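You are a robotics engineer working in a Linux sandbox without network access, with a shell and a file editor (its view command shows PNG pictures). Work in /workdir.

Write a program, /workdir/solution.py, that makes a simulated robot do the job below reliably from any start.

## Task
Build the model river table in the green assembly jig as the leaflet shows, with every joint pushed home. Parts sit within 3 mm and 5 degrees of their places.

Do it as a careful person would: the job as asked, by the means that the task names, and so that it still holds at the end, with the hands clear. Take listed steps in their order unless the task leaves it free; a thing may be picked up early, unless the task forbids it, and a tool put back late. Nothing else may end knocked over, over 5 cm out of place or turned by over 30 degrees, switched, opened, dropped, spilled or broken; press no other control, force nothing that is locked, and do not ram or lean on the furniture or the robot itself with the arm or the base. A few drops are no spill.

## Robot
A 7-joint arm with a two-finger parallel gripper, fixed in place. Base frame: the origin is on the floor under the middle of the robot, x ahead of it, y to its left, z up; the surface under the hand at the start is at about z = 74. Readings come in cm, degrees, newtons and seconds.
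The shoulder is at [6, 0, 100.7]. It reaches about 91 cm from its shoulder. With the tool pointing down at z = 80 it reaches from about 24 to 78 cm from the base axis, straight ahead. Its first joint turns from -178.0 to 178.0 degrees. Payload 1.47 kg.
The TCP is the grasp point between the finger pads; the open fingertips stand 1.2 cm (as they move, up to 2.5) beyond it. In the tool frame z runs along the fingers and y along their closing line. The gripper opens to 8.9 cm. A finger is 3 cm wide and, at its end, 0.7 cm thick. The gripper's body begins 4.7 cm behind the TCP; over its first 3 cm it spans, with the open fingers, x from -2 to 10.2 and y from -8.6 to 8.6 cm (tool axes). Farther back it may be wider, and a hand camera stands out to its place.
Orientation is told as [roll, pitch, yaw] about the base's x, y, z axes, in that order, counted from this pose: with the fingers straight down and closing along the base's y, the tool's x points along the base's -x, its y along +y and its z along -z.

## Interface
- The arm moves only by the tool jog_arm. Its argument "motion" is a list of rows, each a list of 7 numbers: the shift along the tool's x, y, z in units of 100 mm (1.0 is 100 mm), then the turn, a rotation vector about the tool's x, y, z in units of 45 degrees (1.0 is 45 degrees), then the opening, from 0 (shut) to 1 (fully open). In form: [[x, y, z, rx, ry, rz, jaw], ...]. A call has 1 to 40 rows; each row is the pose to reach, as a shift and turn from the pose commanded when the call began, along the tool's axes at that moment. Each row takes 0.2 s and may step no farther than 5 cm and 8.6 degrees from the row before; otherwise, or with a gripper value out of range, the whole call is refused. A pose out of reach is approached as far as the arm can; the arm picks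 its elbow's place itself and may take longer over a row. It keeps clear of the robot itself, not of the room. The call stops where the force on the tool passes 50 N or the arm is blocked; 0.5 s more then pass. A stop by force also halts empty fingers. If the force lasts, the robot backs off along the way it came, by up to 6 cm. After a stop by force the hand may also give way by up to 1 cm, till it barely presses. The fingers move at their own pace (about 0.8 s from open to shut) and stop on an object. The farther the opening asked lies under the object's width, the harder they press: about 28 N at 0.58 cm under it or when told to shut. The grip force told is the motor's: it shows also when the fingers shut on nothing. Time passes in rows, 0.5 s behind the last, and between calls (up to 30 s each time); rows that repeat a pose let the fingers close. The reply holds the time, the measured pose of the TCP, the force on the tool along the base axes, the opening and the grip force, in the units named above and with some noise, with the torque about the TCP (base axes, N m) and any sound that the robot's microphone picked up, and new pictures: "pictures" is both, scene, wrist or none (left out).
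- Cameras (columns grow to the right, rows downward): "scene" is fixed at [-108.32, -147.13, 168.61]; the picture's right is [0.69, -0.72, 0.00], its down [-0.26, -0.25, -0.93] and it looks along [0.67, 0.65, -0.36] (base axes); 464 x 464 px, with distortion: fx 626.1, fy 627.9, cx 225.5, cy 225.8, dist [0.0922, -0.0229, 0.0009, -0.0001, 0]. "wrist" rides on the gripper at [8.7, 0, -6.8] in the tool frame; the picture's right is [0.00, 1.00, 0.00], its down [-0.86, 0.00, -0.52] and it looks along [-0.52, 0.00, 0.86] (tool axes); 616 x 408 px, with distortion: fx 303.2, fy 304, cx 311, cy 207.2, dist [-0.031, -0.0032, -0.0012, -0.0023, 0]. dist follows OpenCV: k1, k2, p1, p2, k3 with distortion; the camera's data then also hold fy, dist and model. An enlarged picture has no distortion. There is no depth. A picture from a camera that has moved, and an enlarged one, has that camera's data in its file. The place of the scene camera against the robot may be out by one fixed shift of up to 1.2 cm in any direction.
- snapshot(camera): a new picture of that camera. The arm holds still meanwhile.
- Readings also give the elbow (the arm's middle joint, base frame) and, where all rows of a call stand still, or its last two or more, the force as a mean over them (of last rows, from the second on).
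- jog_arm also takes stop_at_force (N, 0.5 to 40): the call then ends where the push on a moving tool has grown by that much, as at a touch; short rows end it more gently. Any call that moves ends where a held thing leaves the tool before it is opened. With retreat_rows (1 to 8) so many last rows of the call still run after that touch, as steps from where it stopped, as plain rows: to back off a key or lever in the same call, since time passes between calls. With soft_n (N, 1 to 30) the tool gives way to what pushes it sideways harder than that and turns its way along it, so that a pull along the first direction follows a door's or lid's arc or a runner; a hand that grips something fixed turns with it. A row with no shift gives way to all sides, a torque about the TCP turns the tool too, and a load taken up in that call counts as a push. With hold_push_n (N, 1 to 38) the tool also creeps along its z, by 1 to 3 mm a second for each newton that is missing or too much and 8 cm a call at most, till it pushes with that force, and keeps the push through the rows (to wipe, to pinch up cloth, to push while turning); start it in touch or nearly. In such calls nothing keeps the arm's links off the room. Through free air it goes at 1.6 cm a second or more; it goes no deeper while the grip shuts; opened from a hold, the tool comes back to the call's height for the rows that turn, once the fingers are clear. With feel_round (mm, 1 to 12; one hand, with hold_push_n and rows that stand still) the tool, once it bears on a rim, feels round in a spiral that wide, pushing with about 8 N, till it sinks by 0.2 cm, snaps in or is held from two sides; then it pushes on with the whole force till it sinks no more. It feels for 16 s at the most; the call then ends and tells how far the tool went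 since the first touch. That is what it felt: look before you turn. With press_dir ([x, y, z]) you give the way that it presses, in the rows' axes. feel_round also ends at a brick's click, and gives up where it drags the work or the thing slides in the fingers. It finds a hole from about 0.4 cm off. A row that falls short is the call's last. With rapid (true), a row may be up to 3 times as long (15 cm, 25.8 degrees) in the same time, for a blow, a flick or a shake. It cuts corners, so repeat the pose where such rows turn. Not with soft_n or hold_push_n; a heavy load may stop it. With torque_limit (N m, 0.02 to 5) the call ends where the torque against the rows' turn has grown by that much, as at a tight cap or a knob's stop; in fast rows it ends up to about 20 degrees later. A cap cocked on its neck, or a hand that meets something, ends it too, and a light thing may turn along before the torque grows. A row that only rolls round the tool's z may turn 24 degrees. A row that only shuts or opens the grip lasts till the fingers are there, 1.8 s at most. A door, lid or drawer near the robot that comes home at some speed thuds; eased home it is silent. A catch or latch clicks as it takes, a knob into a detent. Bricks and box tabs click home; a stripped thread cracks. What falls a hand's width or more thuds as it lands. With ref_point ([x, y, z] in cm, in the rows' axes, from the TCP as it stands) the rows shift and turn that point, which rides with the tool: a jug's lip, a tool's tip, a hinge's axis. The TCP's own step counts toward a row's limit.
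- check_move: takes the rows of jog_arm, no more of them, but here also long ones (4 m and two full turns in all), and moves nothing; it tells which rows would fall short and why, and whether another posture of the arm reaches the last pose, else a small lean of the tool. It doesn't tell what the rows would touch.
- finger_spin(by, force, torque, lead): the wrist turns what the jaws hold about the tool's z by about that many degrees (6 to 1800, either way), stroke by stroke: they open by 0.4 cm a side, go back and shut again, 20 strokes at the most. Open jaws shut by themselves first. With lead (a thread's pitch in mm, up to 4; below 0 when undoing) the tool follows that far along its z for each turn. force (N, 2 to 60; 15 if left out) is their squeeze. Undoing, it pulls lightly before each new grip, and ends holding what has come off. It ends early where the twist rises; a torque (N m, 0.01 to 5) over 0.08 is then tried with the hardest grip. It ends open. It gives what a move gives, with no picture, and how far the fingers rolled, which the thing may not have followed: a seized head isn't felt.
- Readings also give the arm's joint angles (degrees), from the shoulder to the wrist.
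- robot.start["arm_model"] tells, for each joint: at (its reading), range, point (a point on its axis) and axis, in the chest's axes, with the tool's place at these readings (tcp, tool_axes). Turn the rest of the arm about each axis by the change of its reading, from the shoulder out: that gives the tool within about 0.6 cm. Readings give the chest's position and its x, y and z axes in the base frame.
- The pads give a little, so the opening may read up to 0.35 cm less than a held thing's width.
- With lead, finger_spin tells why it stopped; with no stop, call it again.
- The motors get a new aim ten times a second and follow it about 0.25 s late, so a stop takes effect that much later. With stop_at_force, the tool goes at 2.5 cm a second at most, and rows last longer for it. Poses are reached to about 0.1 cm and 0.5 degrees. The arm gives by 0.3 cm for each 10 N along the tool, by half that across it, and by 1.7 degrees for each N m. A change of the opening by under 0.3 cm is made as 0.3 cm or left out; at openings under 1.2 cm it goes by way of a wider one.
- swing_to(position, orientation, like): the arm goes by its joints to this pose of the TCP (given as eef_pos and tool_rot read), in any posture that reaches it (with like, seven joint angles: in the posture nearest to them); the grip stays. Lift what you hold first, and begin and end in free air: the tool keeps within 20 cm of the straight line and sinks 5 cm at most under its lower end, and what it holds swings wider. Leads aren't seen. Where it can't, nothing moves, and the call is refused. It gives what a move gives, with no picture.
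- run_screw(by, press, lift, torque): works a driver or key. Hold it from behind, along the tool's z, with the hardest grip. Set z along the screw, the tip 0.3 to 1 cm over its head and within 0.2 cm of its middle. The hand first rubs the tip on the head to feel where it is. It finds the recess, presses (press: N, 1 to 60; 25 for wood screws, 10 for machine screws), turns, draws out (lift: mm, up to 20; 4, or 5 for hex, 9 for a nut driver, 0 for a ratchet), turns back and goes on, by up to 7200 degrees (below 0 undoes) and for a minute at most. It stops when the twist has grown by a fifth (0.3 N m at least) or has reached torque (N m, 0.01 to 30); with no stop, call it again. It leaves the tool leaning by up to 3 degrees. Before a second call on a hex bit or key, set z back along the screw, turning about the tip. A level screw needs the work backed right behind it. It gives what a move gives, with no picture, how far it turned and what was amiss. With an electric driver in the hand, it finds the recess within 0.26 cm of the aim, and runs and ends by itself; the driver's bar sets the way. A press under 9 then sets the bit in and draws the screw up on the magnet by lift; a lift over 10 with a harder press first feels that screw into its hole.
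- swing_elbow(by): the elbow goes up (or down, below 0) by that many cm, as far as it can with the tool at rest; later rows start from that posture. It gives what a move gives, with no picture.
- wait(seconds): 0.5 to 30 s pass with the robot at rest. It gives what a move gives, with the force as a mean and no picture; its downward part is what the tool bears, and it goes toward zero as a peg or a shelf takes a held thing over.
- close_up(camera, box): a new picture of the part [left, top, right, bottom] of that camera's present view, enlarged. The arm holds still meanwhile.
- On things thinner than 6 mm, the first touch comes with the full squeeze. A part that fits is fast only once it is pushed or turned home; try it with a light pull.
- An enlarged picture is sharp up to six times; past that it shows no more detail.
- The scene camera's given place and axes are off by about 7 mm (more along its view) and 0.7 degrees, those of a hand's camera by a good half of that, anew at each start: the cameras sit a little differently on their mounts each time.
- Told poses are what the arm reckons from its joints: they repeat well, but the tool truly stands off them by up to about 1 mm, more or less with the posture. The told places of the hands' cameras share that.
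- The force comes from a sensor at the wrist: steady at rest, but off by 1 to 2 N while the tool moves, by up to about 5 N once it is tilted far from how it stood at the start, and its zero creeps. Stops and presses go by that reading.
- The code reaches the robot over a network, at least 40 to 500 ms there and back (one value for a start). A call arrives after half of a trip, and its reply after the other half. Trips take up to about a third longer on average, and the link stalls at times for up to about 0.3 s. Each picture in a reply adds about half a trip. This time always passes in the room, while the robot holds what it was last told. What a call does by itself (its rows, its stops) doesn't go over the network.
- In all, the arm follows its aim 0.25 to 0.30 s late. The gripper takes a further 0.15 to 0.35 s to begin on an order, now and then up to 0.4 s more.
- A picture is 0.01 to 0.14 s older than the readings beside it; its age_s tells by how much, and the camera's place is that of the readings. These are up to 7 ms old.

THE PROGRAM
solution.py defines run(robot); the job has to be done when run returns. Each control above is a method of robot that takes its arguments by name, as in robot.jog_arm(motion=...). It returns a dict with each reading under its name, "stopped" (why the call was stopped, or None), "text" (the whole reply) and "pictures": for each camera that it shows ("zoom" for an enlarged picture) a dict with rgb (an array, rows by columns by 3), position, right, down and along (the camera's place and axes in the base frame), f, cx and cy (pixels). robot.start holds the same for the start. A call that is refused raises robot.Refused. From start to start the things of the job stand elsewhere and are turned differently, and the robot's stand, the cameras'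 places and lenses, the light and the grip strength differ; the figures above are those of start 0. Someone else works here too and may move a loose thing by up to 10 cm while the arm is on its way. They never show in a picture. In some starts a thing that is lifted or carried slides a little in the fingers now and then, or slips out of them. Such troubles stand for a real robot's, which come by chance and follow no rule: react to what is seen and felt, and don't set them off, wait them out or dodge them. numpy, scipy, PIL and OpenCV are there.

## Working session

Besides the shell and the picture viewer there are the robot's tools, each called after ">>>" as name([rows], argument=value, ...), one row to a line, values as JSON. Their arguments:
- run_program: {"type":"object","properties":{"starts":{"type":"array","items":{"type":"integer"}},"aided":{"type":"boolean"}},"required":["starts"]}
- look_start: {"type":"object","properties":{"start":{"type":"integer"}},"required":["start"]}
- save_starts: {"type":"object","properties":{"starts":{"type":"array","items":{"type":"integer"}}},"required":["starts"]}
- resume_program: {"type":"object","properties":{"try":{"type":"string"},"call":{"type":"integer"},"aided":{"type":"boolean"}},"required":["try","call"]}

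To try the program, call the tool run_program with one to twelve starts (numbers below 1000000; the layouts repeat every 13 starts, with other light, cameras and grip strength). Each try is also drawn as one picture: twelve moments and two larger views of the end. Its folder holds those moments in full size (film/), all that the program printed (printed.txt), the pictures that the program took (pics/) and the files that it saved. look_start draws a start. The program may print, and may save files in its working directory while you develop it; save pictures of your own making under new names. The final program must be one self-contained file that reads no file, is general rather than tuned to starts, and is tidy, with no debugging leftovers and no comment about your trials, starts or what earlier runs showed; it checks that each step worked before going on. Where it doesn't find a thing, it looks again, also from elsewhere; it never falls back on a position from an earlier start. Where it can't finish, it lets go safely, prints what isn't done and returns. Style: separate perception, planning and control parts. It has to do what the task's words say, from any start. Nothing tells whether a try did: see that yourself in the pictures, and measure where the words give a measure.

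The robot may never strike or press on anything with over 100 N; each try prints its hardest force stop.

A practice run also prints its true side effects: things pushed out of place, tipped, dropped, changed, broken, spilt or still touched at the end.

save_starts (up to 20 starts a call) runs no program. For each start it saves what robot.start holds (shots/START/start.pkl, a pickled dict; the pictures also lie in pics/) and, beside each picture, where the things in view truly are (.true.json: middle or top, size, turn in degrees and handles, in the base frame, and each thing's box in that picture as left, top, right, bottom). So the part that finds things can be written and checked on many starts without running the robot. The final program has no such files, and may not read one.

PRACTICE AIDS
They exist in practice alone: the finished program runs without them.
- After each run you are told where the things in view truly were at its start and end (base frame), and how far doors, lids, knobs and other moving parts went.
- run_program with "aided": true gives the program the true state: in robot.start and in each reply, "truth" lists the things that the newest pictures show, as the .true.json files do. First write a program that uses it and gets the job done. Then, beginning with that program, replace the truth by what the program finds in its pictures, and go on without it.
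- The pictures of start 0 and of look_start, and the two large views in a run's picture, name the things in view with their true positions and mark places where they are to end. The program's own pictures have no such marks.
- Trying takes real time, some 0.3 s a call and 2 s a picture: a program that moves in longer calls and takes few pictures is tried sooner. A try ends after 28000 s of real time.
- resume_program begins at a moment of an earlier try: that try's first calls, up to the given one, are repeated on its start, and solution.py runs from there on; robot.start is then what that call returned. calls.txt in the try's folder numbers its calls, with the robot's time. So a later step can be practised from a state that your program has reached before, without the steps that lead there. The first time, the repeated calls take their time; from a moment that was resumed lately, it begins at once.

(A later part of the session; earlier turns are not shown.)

View /workdir/dev/m_scene.png

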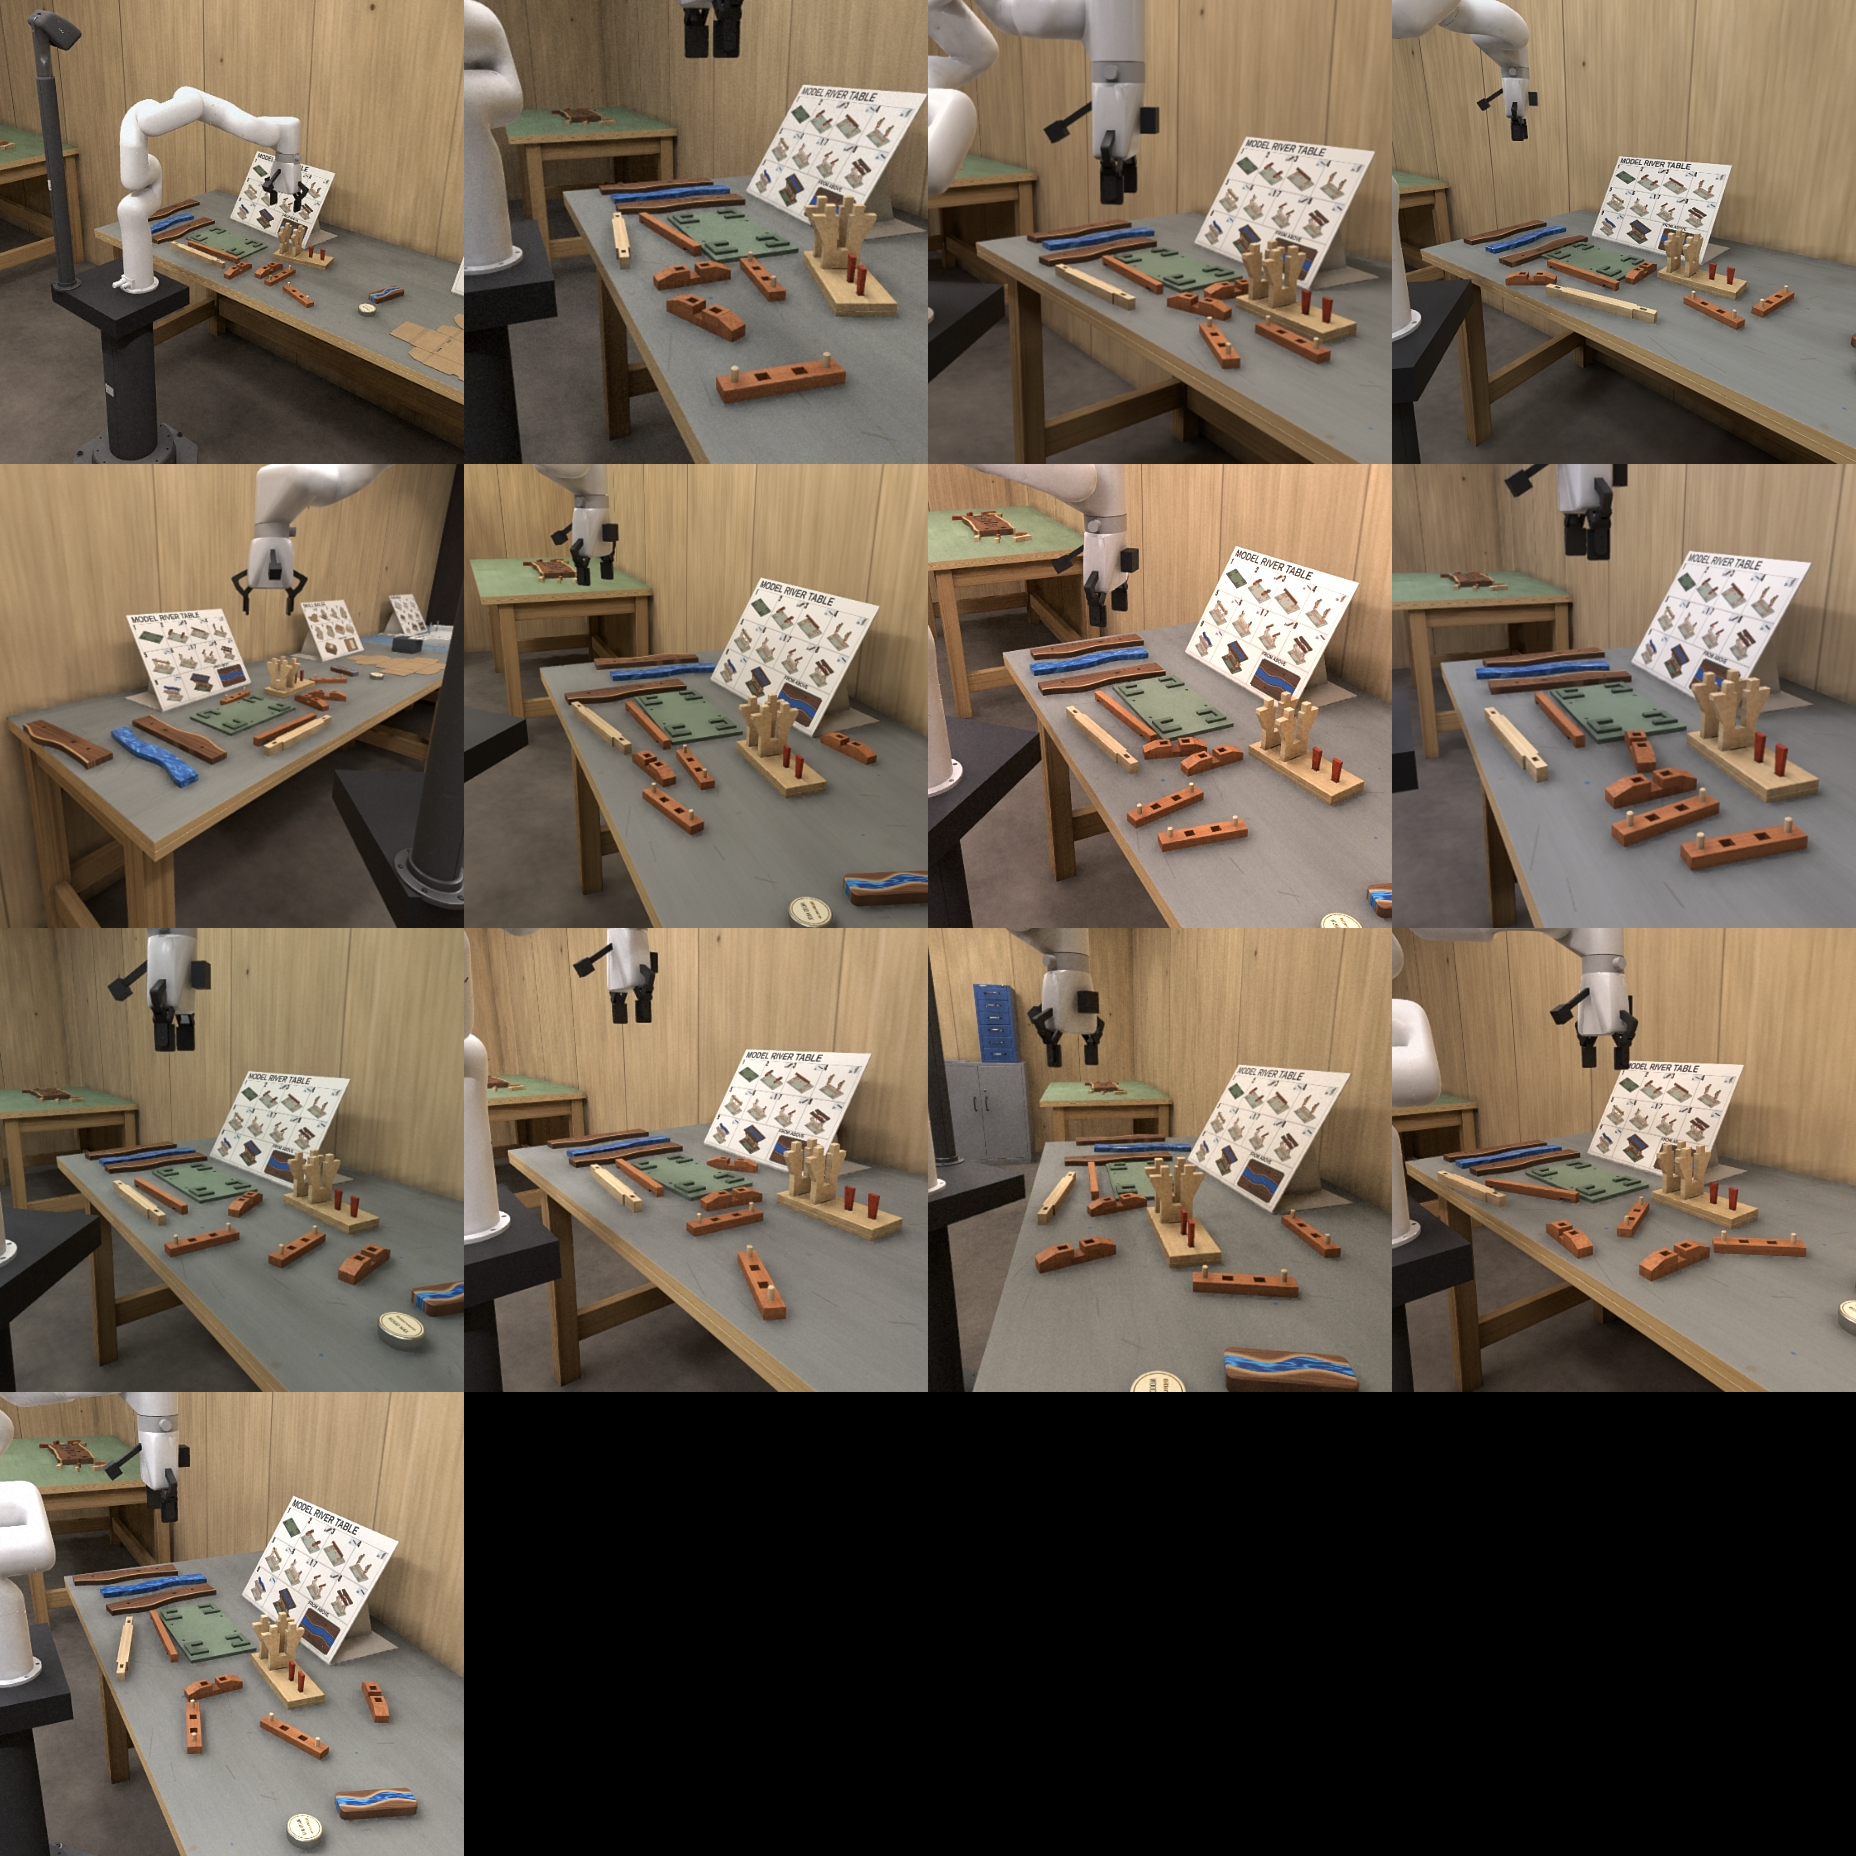

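View /workdir/dev/m_wrist.png

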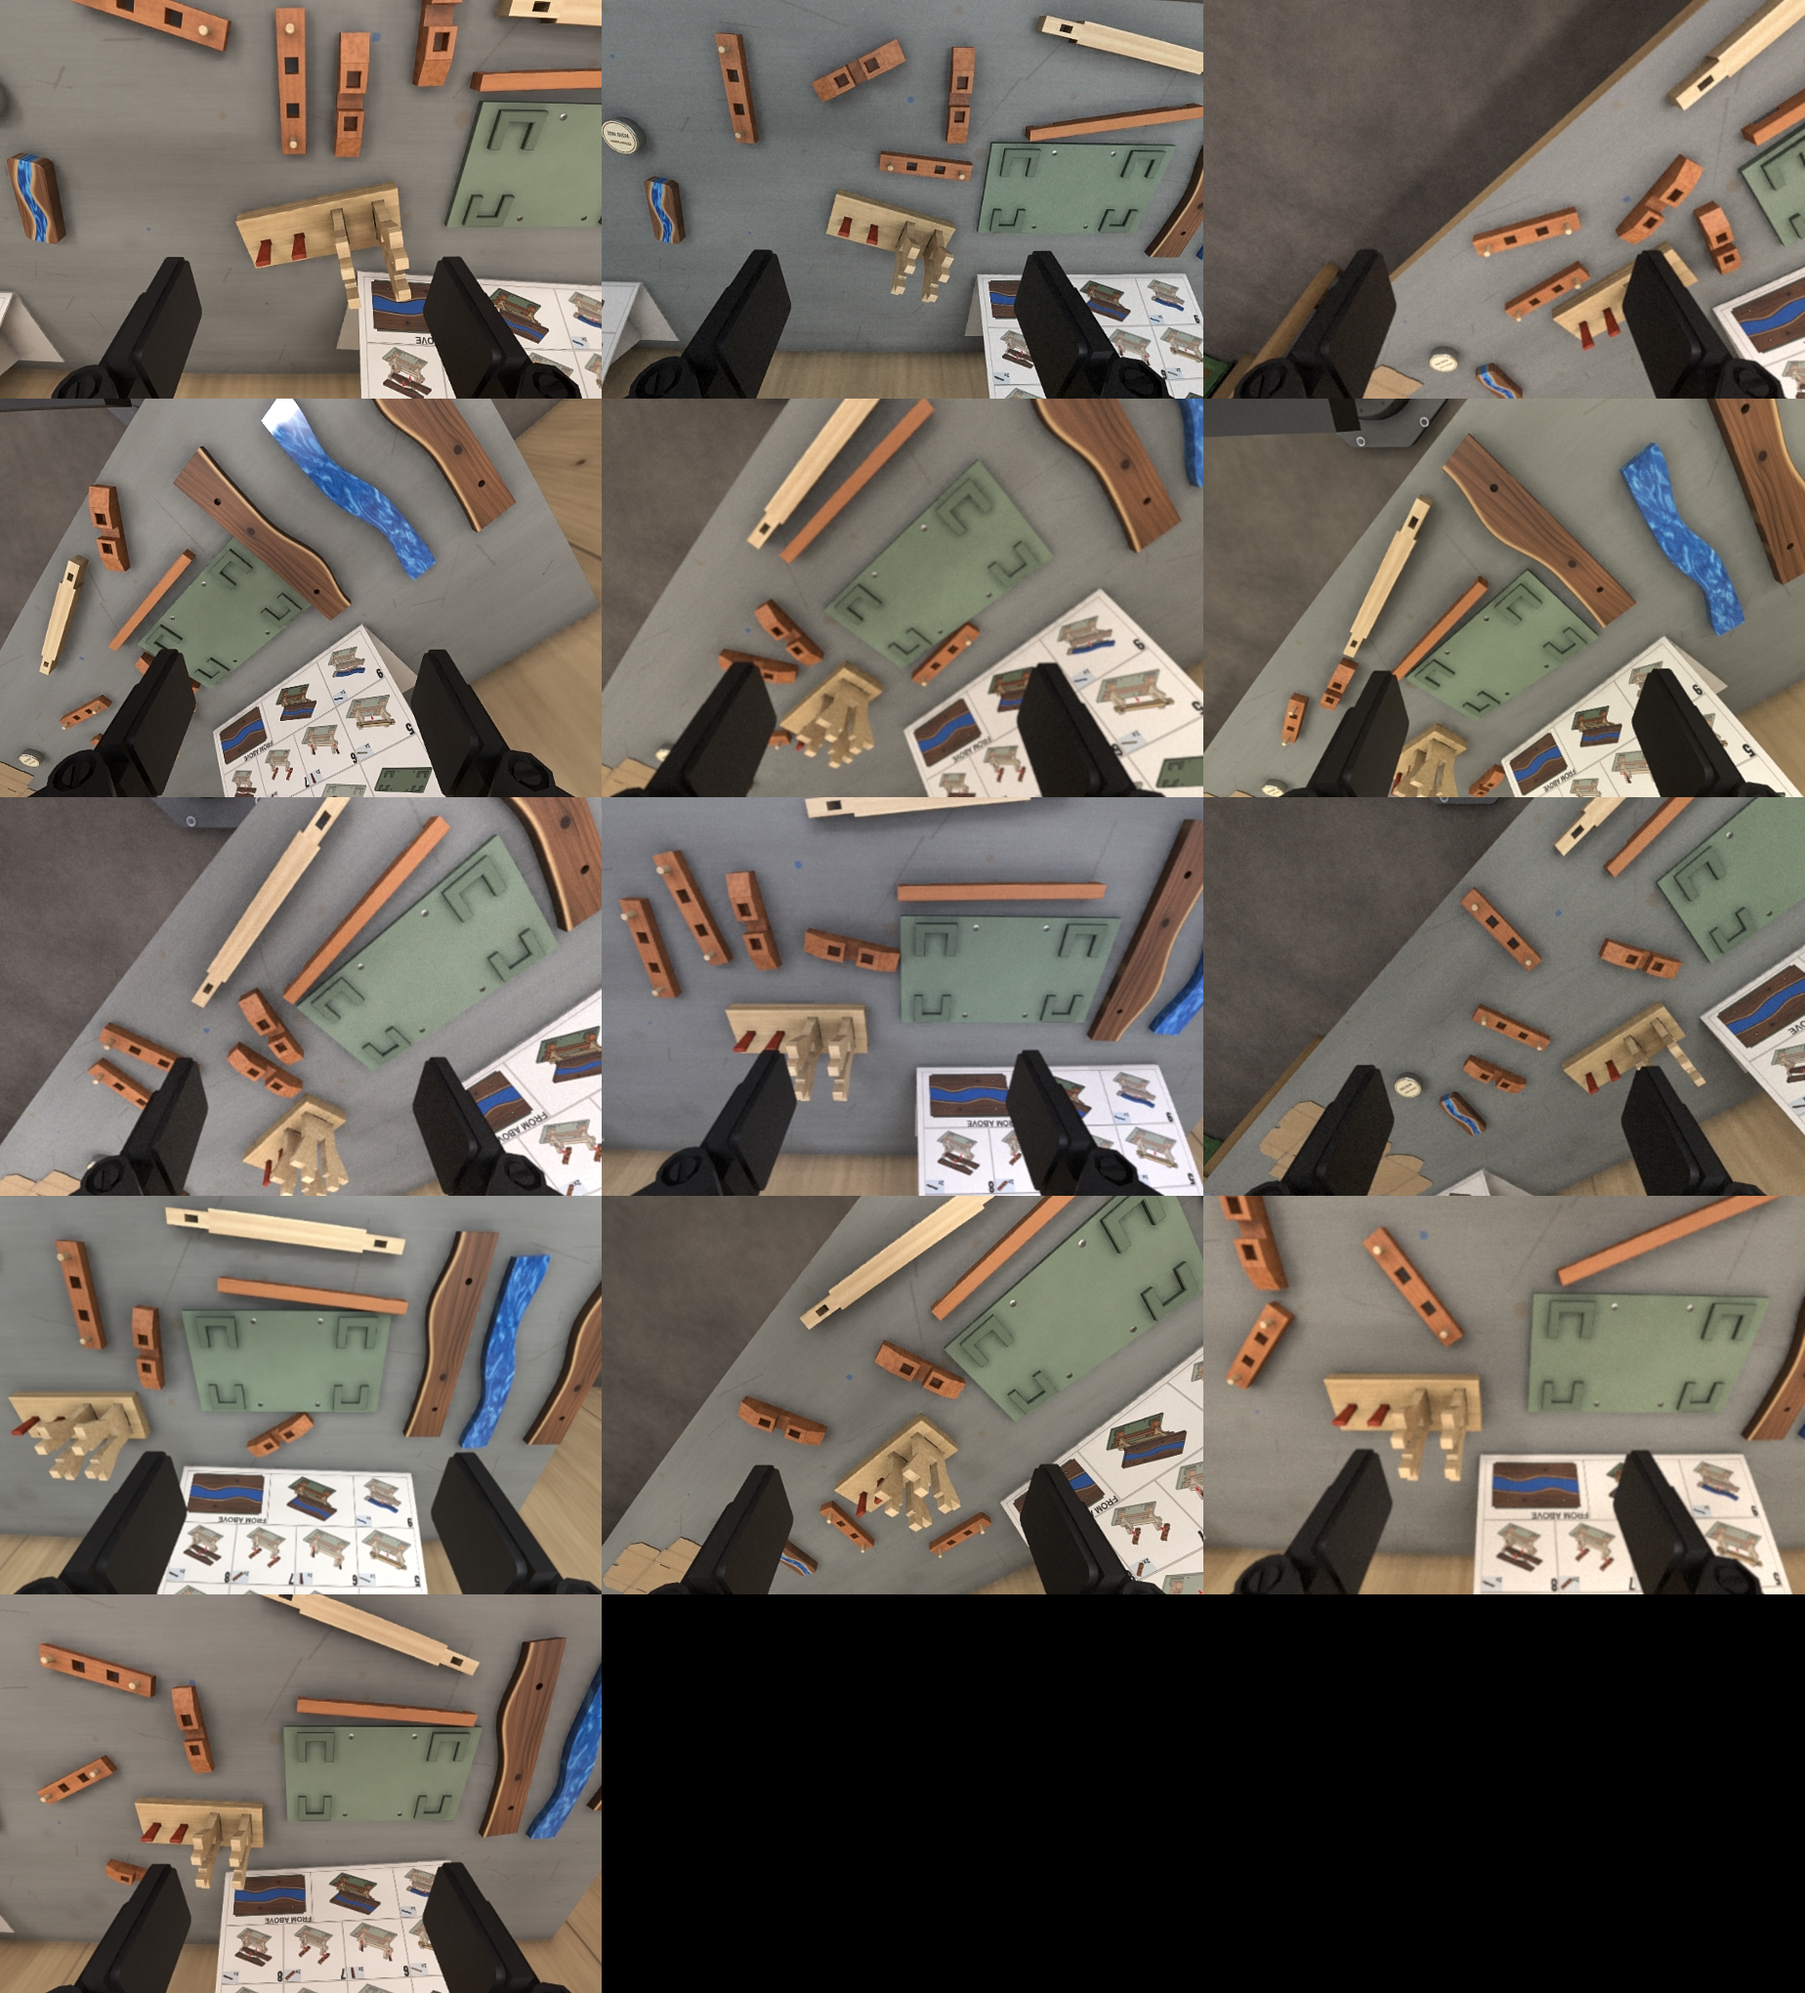

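```bash
cd /workdir; cat > dev/base.py <<'E'
import numpy as np, cv2, pickle, os, time
from scipy.spatial.transform import Rotation as Rot
R0=np.diag([-1.,1,-1])
def rpy2R(r): return Rot.from_euler('xyz',r,degrees=True).as_matrix()@R0
def R2rpy(R): return Rot.from_matrix(R@R0).as_euler('xyz',degrees=True)
class A:
    def __init__(s,robot):
        s.r=robot; s.last=robot.start; s.jaw=min(1,robot.start['finger_gap']/8.88); s.n=0
        s.p=np.array(s.last['eef_pos']); s.R=rpy2R(s.last['tool_rot'])
    def upd(s,r):
        if 'eef_pos' in r: s.last=r
        return r
    def go(s,p,R=None,jaw=None,step=4.0,**kw):
        R=s.R if R is None else R; p=np.array(p,float)
        if jaw is not None: s.jaw=jaw
        d=s.R.T@(p-s.p); rv=Rot.from_matrix(s.R.T@R).as_rotvec(degrees=True)
        n=int(max(1,np.ceil(np.linalg.norm(d)/step),np.ceil(np.linalg.norm(rv)/8)))
        rows=[[*(d*k/n/10),*(rv*k/n/45),s.jaw] for k in range(1,n+1)]
        rows=[[float(v) for v in r] for r in rows]
        r=s.upd(s.r.jog_arm(motion=rows+[rows[-1]],**kw))
        if r['stopped']: 
            print('STOP',r['stopped']); s.p=np.array(r['eef_pos']); s.R=rpy2R(r['tool_rot'])
        else: s.p,s.R=p,R
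        print('go',np.round(p,2),np.round(R2rpy(R),1),'->',r['eef_pos'],r['tool_rot'],r['joint angles'],r['contact_force'])
        return r
    def save(s,r,name):
        pickle.dump(r,open(name+'.pkl','wb'))
        for c,p in r['pictures'].items(): cv2.imwrite(f'{name}_{c}.png',p['rgb'][...,::-1])
    def snap(s,name,cam='wrist'):
        r=s.r.snapshot(camera=cam); s.save(r,name); return r
    def zoom(s,name,box,cam='wrist'):
        r=s.r.close_up(camera=cam,box=box); s.save(r,name); return r
E
cat dev/base.py > solution.py; cat >> solution.py <<'E'
def run(robot):
    a=A(robot)
    print(os.getcwd(), os.listdir('.'))
    a.go([50,3,110],rpy2R([0,0,0]))
    r=a.go([62,3,112],rpy2R([0,-30,0]))
    print(r['text'])
    r=a.snap('leaf'); print(r['text']); print(r.keys())
    t=time.time()
    r=a.zoom('leafz',[150,0,470,210]); print(r['text'],time.time()-t); print({k:(v if k!='rgb' else v.shape) for k,v in r['pictures']['zoom'].items()})
E
```

```text
(no output)
```

>>> run_program(starts=[11], aided=true)

```text
start 11: the program ran to its end; ended at 4 s after 4 calls; force stops 0; side effects: none; picture: runs/003_start11/film.png
truly, at the start (base frame, cm): table foot middle [36.2, -40.1, 75.3], turned 88.0 degrees; table leg middle [57.3, -19.8, 80.5], turned -90.0 degrees; tusk wedge middle [57.3, -30.1, 77.4], turned -90.0 degrees; top bearer middle [42.6, -23.8, 75.6], turned 124.0 degrees; walnut top half middle [48.3, 25.2, 74.8], turned 0.0 degrees; table foot middle [28.5, -23.2, 75.3], turned 173.0 degrees; table leg middle [57.3, -24.8, 80.5], turned -90.0 degrees; tusk wedge middle [57.3, -34.5, 77.4], turned -90.0 degrees; top bearer middle [49.4, -45.1, 75.6], turned -135.0 degrees; walnut top half middle [48.3, 43.2, 74.8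], turned 0.0 degrees; foot rail middle [36.3, 3.0, 75.0], turned -67.0 degrees; slotted stretcher middle [27.1, 13.6, 75.1], turned 96.0 degrees; resin river middle [48.3, 34.7, 74.8], turned 0.0 degrees; slotted block middle [57.3, -27.3, 75.0], turned -90.0 degrees; leaflet middle [76.7, 3.2, 87.3], turned -90.0 degrees
truly, at the end (base frame, cm): table foot middle [36.2, -40.1, 75.3], turned 88.0 degrees; table leg middle [57.3, -19.8, 80.5], turned -90.0 degrees; tusk wedge middle [57.3, -30.1, 77.4], turned -90.0 degrees; top bearer middle [42.6, -23.8, 75.6], turned 124.0 degrees; walnut top half middle [48.3, 25.2, 74.8], turned 0.0 degrees; table foot middle [28.5, -23.2, 75.3], turned 173.0 degrees; table leg middle [57.3, -24.8, 80.5], turned -90.0 degrees; tusk wedge middle [57.3, -34.5, 77.4], turned -90.0 degrees; top bearer middle [49.4, -45.1, 75.6], turned -135.0 degrees; walnut top half middle [48.3, 43.2, 74.8], turned 0.0 degrees; foot rail middle [36.3, 3.0, 75.0], turned -67.0 degrees; slotted stretcher middle [27.1, 13.6, 75.1], turned 96.0 degrees; resin river middle [48.3, 34.7, 74.8], turned 0.0 degrees; leaflet middle [76.7, 3.2, 87.3], turned -90.0 degrees
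/workdir/runs/003_start11 ['.link', 'solution.py', 'printed.txt', 'pics']
go [ 50.   3. 110.] [0. 0. 0.] -> [50.04, 3.0, 110.0] [-0.1, 0.0, 0.2] [-97.1, -47.6, 64.6, 99.3, 42.9, 101.8, 148.3] [0.0, -0.1, 0.1]
go [ 62.   3. 112.] [  0. -30.   0.] -> [62.04, 2.92, 112.0] [-0.1, -29.9, 0.0] [-97.7, -52.7, 66.6, 105.2, 64.4, 73.6, 144.8] [-0.1, -0.3, -0.2]
time_s: 3.4
eef_pos: [62.04, 2.92, 112.0]
tool_rot: [-0.1, -29.9, 0.0]
contact_force: [-0.1, -0.3, -0.2]
wrist_torque: [0.05, 0.01, -0.01]
finger_gap: 8.89
gripper_force: 0.1
joint angles: [-97.7, -52.7, 66.6, 105.2, 64.4, 73.6, 144.8]
elbow: [13.69, 21.21, 120.1]
joints allow a turn about the tool's z of: [30.0, -350.0]
chest position: [0.03, 0.02, 100.69]
chest axes: [[1.0, 0.0, 0.0], [0.0, 1.0, 0.0], [0.0, 0.0, 1.0]]
taken
dict_keys(['stopped', 'text', 'taken', 'truth', 'pictures'])
1.88 times; it has an f, cx and cy of its own 0.5032863616943359
{'position': array([ 51.14,   2.96, 113.57]), 'right': array([ 0.0011,  1.    , -0.0019]), 'down': array([0.4832, 0.0012, 0.8756]), 'along': array([ 0.8756, -0.0018, -0.4832]), 'f': 569.5, 'cx': 307.9, 'cy': 401.6, 'age_s': 0.03, 'rgb': (411, 616, 3)}
```

View /workdir/runs/003_start11/film.png

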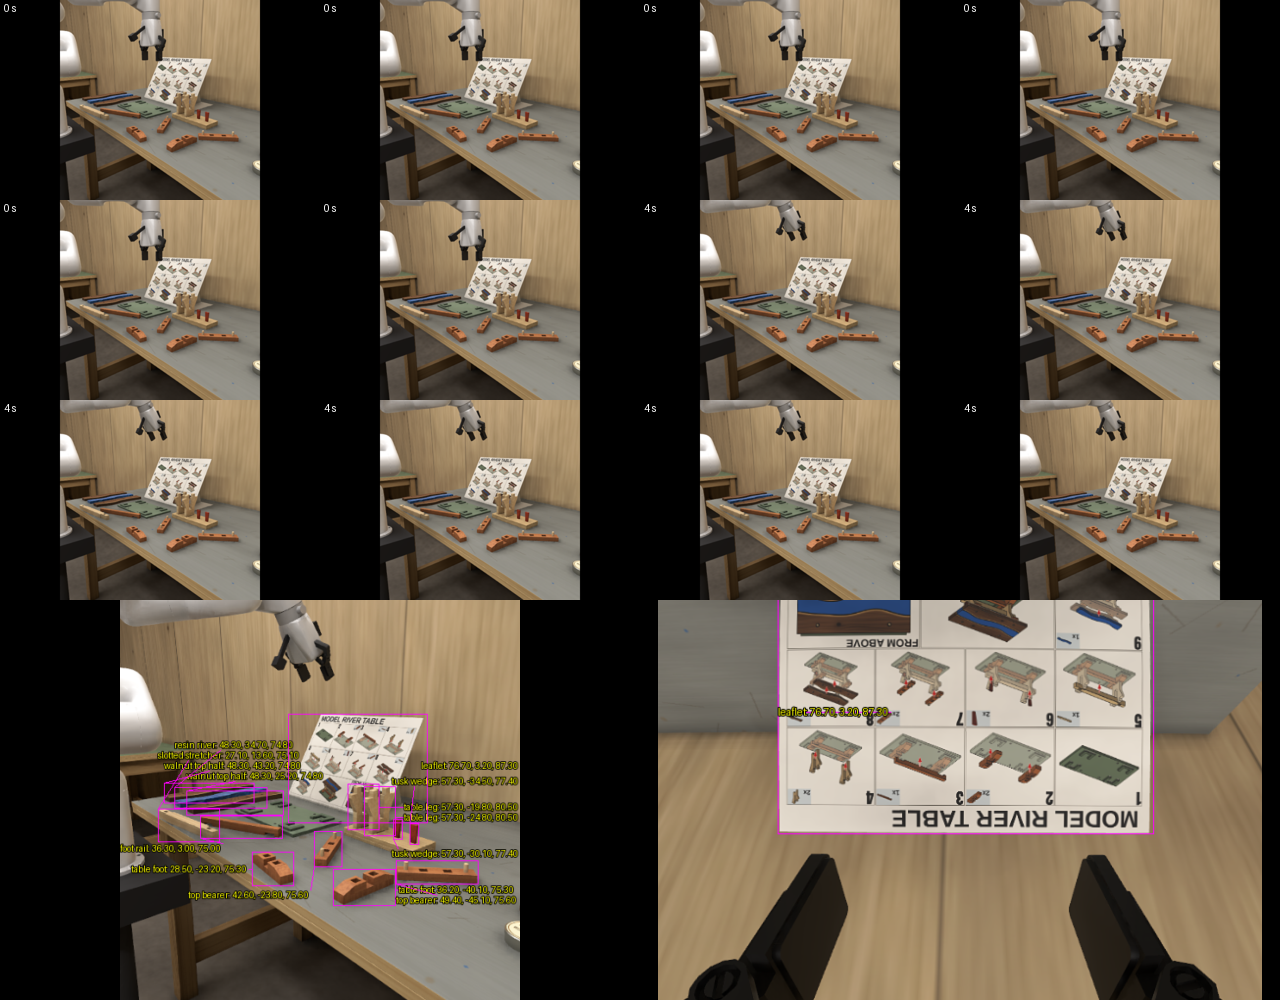

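View /workdir/runs/003_start11/leaf_wrist.png

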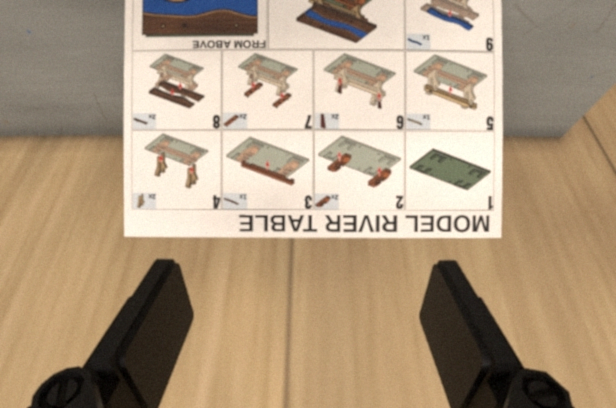

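```bash
cd /workdir; ls -R runs/003_start11; cat runs/003_start11/calls.txt
```

```text
runs/003_start11:
calls.txt
film
film.png
leaf.pkl
leaf_wrist.png
leafz.pkl
leafz_zoom.png
pics
printed.txt
solution.py

runs/003_start11/film:
00_0s.png
01_0s.png
02_0s.png
03_0s.png
04_0s.png
05_0s.png
06_4s.png
07_4s.png
08_4s.png
09_4s.png
10_4s.png
11_4s.png

runs/003_start11/pics:
000_scene.json
000_scene.png
000_wrist.json
000_wrist.png
003_wrist.json
003_wrist.png
004_zoom.json
004_zoom.png
1 1.8 s jog_arm
2 3.4 s jog_arm
3 3.4 s snapshot
4 3.5 s close_up
```

```bash
cd /workdir; cat dev/base.py > solution.py; cat >> solution.py <<'E'
def run(robot):
    a=A(robot)
    a.go([50,3,110],rpy2R([0,0,0]))
    r=a.go([62,3,112],rpy2R([0,-30,0]))
    ims=[]
    for y0,y1 in ((130,212),(50,132)):
        for x0 in (402,312,222,130):
            ims.append(robot.close_up(camera='wrist',box=[x0-4,y0,x0+98,y1])['pictures']['zoom']['rgb'][::-1,::-1])
    for i,m in enumerate(ims): cv2.imwrite(f'p{i}.png',m[...,::-1])
    r=a.go([56,3,104],rpy2R([0,-24,0]))
    a.snap('leaf')
    a.zoom('l1',[300,0,500,140]);a.zoom('l2',[120,0,320,140])
E
```

```text
(no output)
```

>>> run_program(starts=[11])

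```text
start 11: the program ran to its end; ended at 6 s after 14 calls; force stops 0; side effects: none; picture: runs/004_start11/film.png
truly, at the start (base frame, cm): table foot middle [36.2, -40.1, 75.3], turned 88.0 degrees; table leg middle [57.3, -19.8, 80.5], turned -90.0 degrees; tusk wedge middle [57.3, -30.1, 77.4], turned -90.0 degrees; top bearer middle [42.6, -23.8, 75.6], turned 124.0 degrees; walnut top half middle [48.3, 25.2, 74.8], turned 0.0 degrees; table foot middle [28.5, -23.2, 75.3], turned 173.0 degrees; table leg middle [57.3, -24.8, 80.5], turned -90.0 degrees; tusk wedge middle [57.3, -34.5, 77.4], turned -90.0 degrees; top bearer middle [49.4, -45.1, 75.6], turned -135.0 degrees; walnut top half middle [48.3, 43.2, 74.8], turned 0.0 degrees; foot rail middle [36.3, 3.0, 75.0], turned -67.0 degrees; slotted stretcher middle [27.1, 13.6, 75.1], turned 96.0 degrees; resin river middle [48.3, 34.7, 74.8], turned 0.0 degrees; slotted block middle [57.3, -27.3, 75.0], turned -90.0 degrees; leaflet middle [76.7, 3.2, 87.3], turned -90.0 degrees
truly, at the end (base frame, cm): table foot middle [36.2, -40.1, 75.3], turned 88.0 degrees; table leg middle [57.3, -19.8, 80.5], turned -90.0 degrees; tusk wedge middle [57.3, -30.1, 77.4], turned -90.0 degrees; top bearer middle [42.6, -23.8, 75.6], turned 124.0 degrees; walnut top half middle [48.3, 25.2, 74.8], turned 0.0 degrees; table foot middle [28.5, -23.2, 75.3], turned 173.0 degrees; table leg middle [57.3, -24.8, 80.5], turned -90.0 degrees; tusk wedge middle [57.3, -34.5, 77.4], turned -90.0 degrees; top bearer middle [49.4, -45.1, 75.6], turned -135.0 degrees; walnut top half middle [48.3, 43.2, 74.8], turned 0.0 degrees; foot rail middle [36.3, 3.0, 75.0], turned -67.0 degrees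; slotted stretcher middle [27.1, 13.6, 75.1], turned 96.0 degrees; resin river middle [48.3, 34.7, 74.8], turned 0.0 degrees; leaflet middle [76.7, 3.2, 87.3], turned -90.0 degrees; slotted block middle [57.3, -27.3, 75.0], turned -90.0 degrees
go [ 50.   3. 110.] [0. 0. 0.] -> [50.04, 3.0, 110.0] [-0.1, 0.0, 0.2] [-97.1, -47.6, 64.6, 99.3, 42.9, 101.8, 148.3] [0.0, -0.1, 0.1]
go [ 62.   3. 112.] [  0. -30.   0.] -> [62.04, 2.92, 112.0] [-0.1, -29.9, 0.0] [-97.7, -52.7, 66.6, 105.2, 64.4, 73.6, 144.8] [-0.1, -0.3, -0.2]
go [ 56.   3. 104.] [  0. -24.   0.] -> [56.03, 2.98, 103.95] [0.0, -24.2, 0.0] [-87.8, -58.0, 64.9, 121.7, 65.3, 72.5, 140.4] [-0.1, -0.3, -0.4]
```

```bash
cd /workdir/runs/004_start11; python3 -c "
import cv2,numpy as np
im=[cv2.imread(f'p{i}.png') for i in range(8)]
print([i.shape for i in im])
im=[cv2.resize(i,(616,500)) for i in im]
cv2.imwrite('../../dev/a.png',np.vstack([np.hstack(im[0:2]),np.hstack(im[2:4])]))
cv2.imwrite('../../dev/b.png',np.vstack([np.hstack(im[4:6]),np.hstack(im[6:8])]))
cv2.imwrite('../../dev/c.png',np.hstack([cv2.imread(f)[::-1,::-1] for f in ('l1_zoom.png','l2_zoom.png')]))
"
```

```text
[(411, 616, 3), (411, 616, 3), (411, 616, 3), (411, 616, 3), (411, 616, 3), (411, 616, 3), (411, 616, 3), (411, 616, 3)]
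```

View /workdir/dev/a.png

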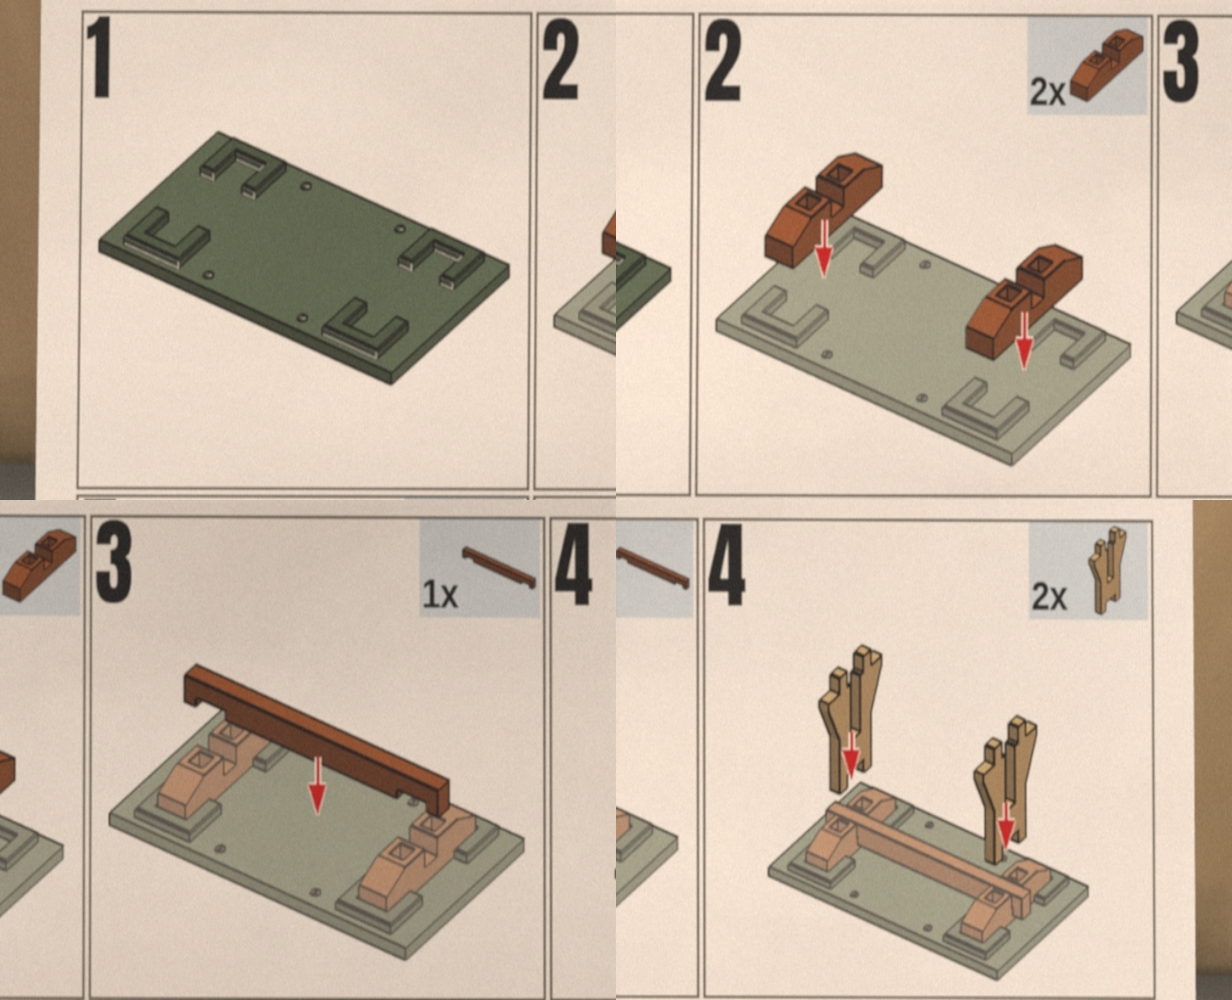

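View /workdir/dev/b.png

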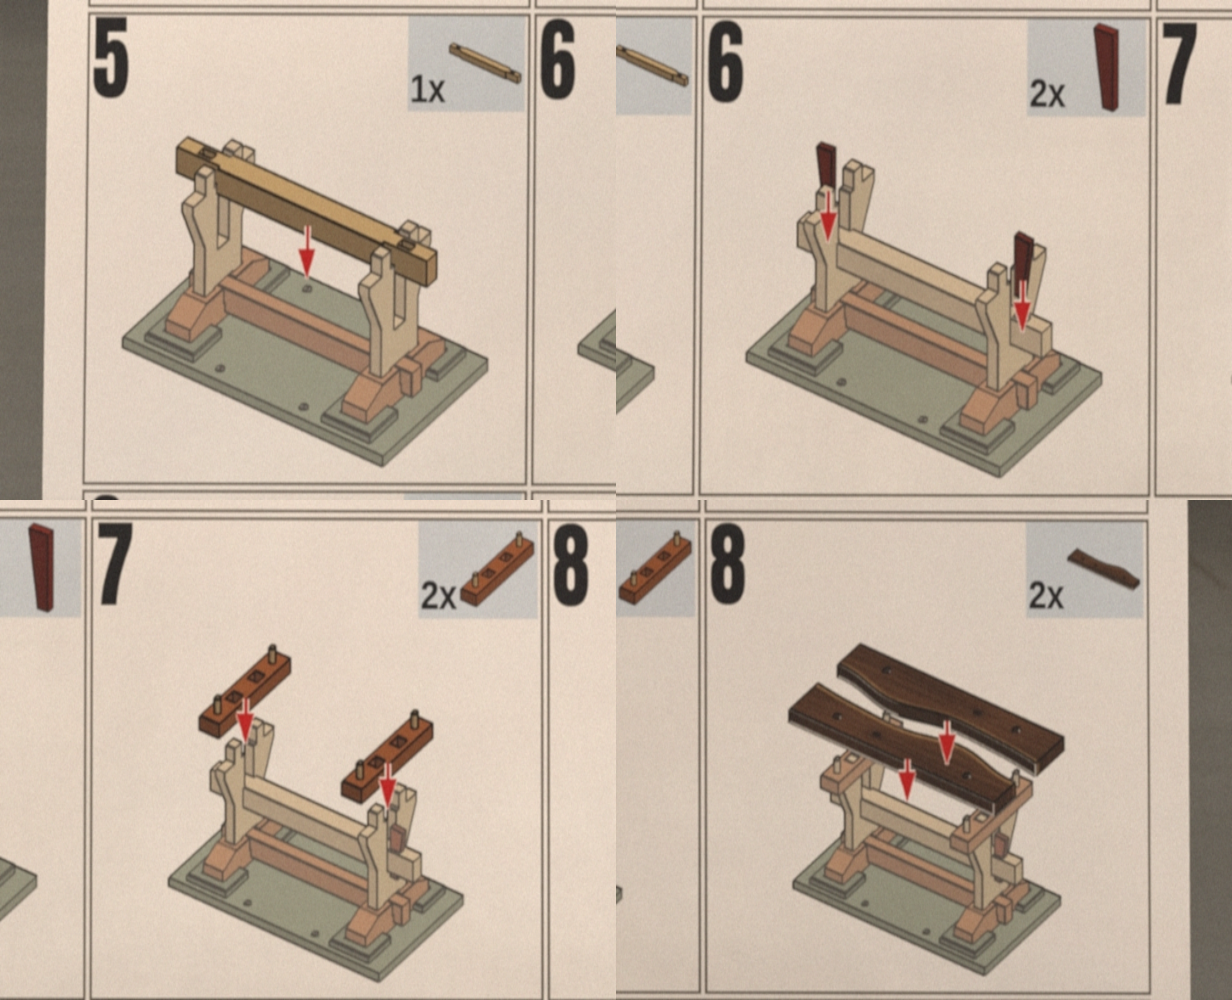

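View /workdir/dev/c.png

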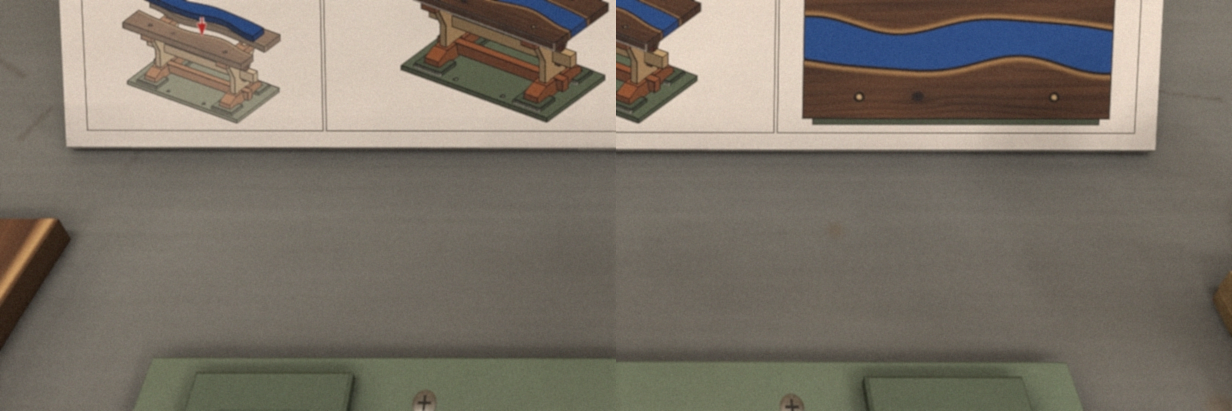

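```bash
cd /workdir; cat >> dev/base.py <<'E'
CAMP=np.array([8.65,0,-6.76]); CAMA=np.array([-0.5168,0,0.8562])
def view(target,dist,pitch,yaw):
    R=rpy2R([0,pitch,yaw])
    return np.array(target)-R@CAMA*dist-R@CAMP, R
def proj(pic,P):
    d=np.atleast_2d(P)-pic['position']
    z=d@pic['along']
    return np.c_[pic['f']*(d@pic['right'])/z+pic['cx'],pic.get('fy',pic['f'])*(d@pic['down'])/z+pic['cy']]
def zoomat(a,name,pic,P,w):
    u,v=proj(pic,P)[0]; h=w*408/616
    u=np.clip(u,w/2,616-w/2); v=np.clip(v,h/2,408-h/2)
    return a.zoom(name,[float(x) for x in (u-w/2,v-h/2,u+w/2,v+h/2)])
E
cat dev/base.py > solution.py; cat >> solution.py <<'E'
def run(robot):
    a=A(robot)
    a.go([50,3,110],rpy2R([0,0,0]))
    a.go([62,3,100],rpy2R([0,-10,0]))
    a.snap('leaf')
    a.zoom('l1',[300,60,540,220]);a.zoom('l2',[80,60,320,220])
    J=[48.3,3.2,75]
    k=0
    for pitch,yaw,d in ((25,0,26),(0,0,26),(20,-60,26),(20,-120,26),(20,-180,26),(0,-90,26),(-20,0,30)):
        p,R=view(J,d,pitch,yaw); a.go(p,R)
        r=a.snap(f'j{k}'); pic=r['pictures']['wrist']
        for i,(dx,dy) in enumerate(((-4,-7),(-4,7),(4,-7),(4,7))):
            zoomat(a,f'j{k}_{i}',pic,np.add(J,[dx,dy,0]),200)
        k+=1
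E
```

```text
(no output)
```

>>> run_program(starts=[11], aided=true)

```text
start 11: the program ran to its end; ended at 20 s after 47 calls; force stops 0; side effects: none; picture: runs/005_start11/film.png
truly, at the start (base frame, cm): table foot middle [36.2, -40.1, 75.3], turned 88.0 degrees; table leg middle [57.3, -19.8, 80.5], turned -90.0 degrees; tusk wedge middle [57.3, -30.1, 77.4], turned -90.0 degrees; top bearer middle [42.6, -23.8, 75.6], turned 124.0 degrees; walnut top half middle [48.3, 25.2, 74.8], turned 0.0 degrees; table foot middle [28.5, -23.2, 75.3], turned 173.0 degrees; table leg middle [57.3, -24.8, 80.5], turned -90.0 degrees; tusk wedge middle [57.3, -34.5, 77.4], turned -90.0 degrees; top bearer middle [49.4, -45.1, 75.6], turned -135.0 degrees; walnut top half middle [48.3, 43.2, 74.8], turned 0.0 degrees; foot rail middle [36.3, 3.0, 75.0], turned -67.0 degrees; slotted stretcher middle [27.1, 13.6, 75.1], turned 96.0 degrees; resin river middle [48.3, 34.7, 74.8], turned 0.0 degrees; slotted block middle [57.3, -27.3, 75.0], turned -90.0 degrees; leaflet middle [76.7, 3.2, 87.3], turned -90.0 degrees
truly, at the end (base frame, cm): table foot middle [36.2, -40.1, 75.3], turned 88.0 degrees; table leg middle [57.3, -19.8, 80.5], turned -90.0 degrees; tusk wedge middle [57.3, -30.1, 77.4], turned -90.0 degrees; top bearer middle [42.6, -23.8, 75.6], turned 124.0 degrees; walnut top half middle [48.3, 25.2, 74.8], turned 0.0 degrees; table foot middle [28.5, -23.2, 75.3], turned 173.0 degrees; table leg middle [57.3, -24.8, 80.5], turned -90.0 degrees; tusk wedge middle [57.3, -34.5, 77.4], turned -90.0 degrees; top bearer middle [49.4, -45.1, 75.6], turned -135.0 degrees; walnut top half middle [48.3, 43.2, 74.8], turned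 0.0 degrees; foot rail middle [36.3, 3.0, 75.0], turned -67.0 degrees; slotted stretcher middle [27.1, 13.6, 75.1], turned 96.0 degrees; resin river middle [48.3, 34.7, 74.8], turned 0.0 degrees; leaflet middle [76.7, 3.2, 87.3], turned -90.0 degrees; slotted block middle [57.3, -27.3, 75.0], turned -90.0 degrees
go [ 50.   3. 110.] [0. 0. 0.] -> [50.04, 3.0, 110.0] [-0.1, 0.0, 0.2] [-97.1, -47.6, 64.6, 99.3, 42.9, 101.8, 148.3] [0.0, -0.1, 0.1]
go [ 62.   3. 100.] [  0. -10.   0.] -> [62.03, 3.0, 99.95] [0.0, -9.9, 0.0] [-110.6, -53.2, 83.6, 99.1, 58.0, 81.1, 147.9] [-0.2, 0.2, -0.1]
go [50.51  3.2  91.07] [ 0. 25.  0.] -> [50.56, 3.16, 91.08] [0.0, 24.9, -0.1] [-117.9, -57.0, 94.3, 96.7, 44.4, 104.1, 148.1] [-0.4, 0.3, 0.2]
go [43.51  3.2  90.5 ] [0. 0. 0.] -> [43.52, 3.13, 90.53] [-0.1, -0.1, 0.0] [-81.0, -60.6, 71.1, 136.7, 56.6, 80.5, 140.2] [0.0, 0.1, -0.1]
go [48.7  2.5 91.2] [  0.  20. -60.] -> [48.05, 2.61, 91.01] [1.2, 17.7, -51.8] [-127.9, -106.8, 53.6, 114.7, 91.5, 147.3, 175.4] [-0.3, 0.3, 0.1]
go [47.9  2.5 91.2] [   0.   20. -120.] -> [48.05, 2.61, 91.01] [1.3, 17.8, -51.7] [-127.9, -106.7, 53.7, 114.7, 91.5, 147.3, 175.3] [-0.4, 0.0, 0.2]
go [47.5  3.2 91.2] [   0.   20. -180.] -> [48.05, 2.61, 91.0] [1.3, 17.8, -51.7] [-127.9, -106.7, 53.7, 114.7, 91.5, 147.3, 175.3] [-0.1, 0.3, 0.3]
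go [48.3   7.99 90.5 ] [  0.   0. -90.] -> [43.71, 0.26, 90.22] [-2.4, -1.1, 37.8] [-99.1, -98.3, 63.5, 136.1, 77.4, 111.9, 86.5] [-0.1, -0.2, -0.1]
go [35.39  3.2  90.44] [  0. -20.   0.] -> [55.45, -6.99, 90.76] [-1.3, -17.6, 128.3] [-136.1, -73.8, 80.3, 95.5, 73.3, 115.3, -2.1] [-0.3, 0.3, 0.1]
```

```bash
cd /workdir; cat > dev/mont.py <<'E'
import sys,cv2,numpy as np
def mont(files,cols,out='/workdir/dev/a.png',size=None,flip=False):
    im=[cv2.imread(f) if isinstance(f,str) else f for f in files]
    if flip: im=[i[::-1,::-1] for i in im]
    h=max(i.shape[0] for i in im); w=max(i.shape[1] for i in im)
    if size: im=[cv2.resize(i,size,interpolation=cv2.INTER_AREA) for i in im]; w,h=size
    im=[cv2.copyMakeBorder(i,0,h-i.shape[0],0,w-i.shape[1],0) for i in im]
    while len(im)%cols: im.append(im[0]*0)
    cv2.imwrite(out,np.vstack([np.hstack(im[i:i+cols]) for i in range(0,len(im),cols)]))
if __name__=='__main__':
    mont(sys.argv[3:],int(sys.argv[2]),'/workdir/dev/'+sys.argv[1]+'.png')
E
cd runs/005_start11; python3 -c "
import sys; sys.path.insert(0,'/workdir/dev')
from mont import *
mont(['l1_zoom.png','l2_zoom.png'],2,flip=True)
mont(['j0_wrist.png','j1_wrist.png']+[f'j0_{i}_zoom.png' for i in range(4)],2,'/workdir/dev/b.png')
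"
```

```text
(no output)
```

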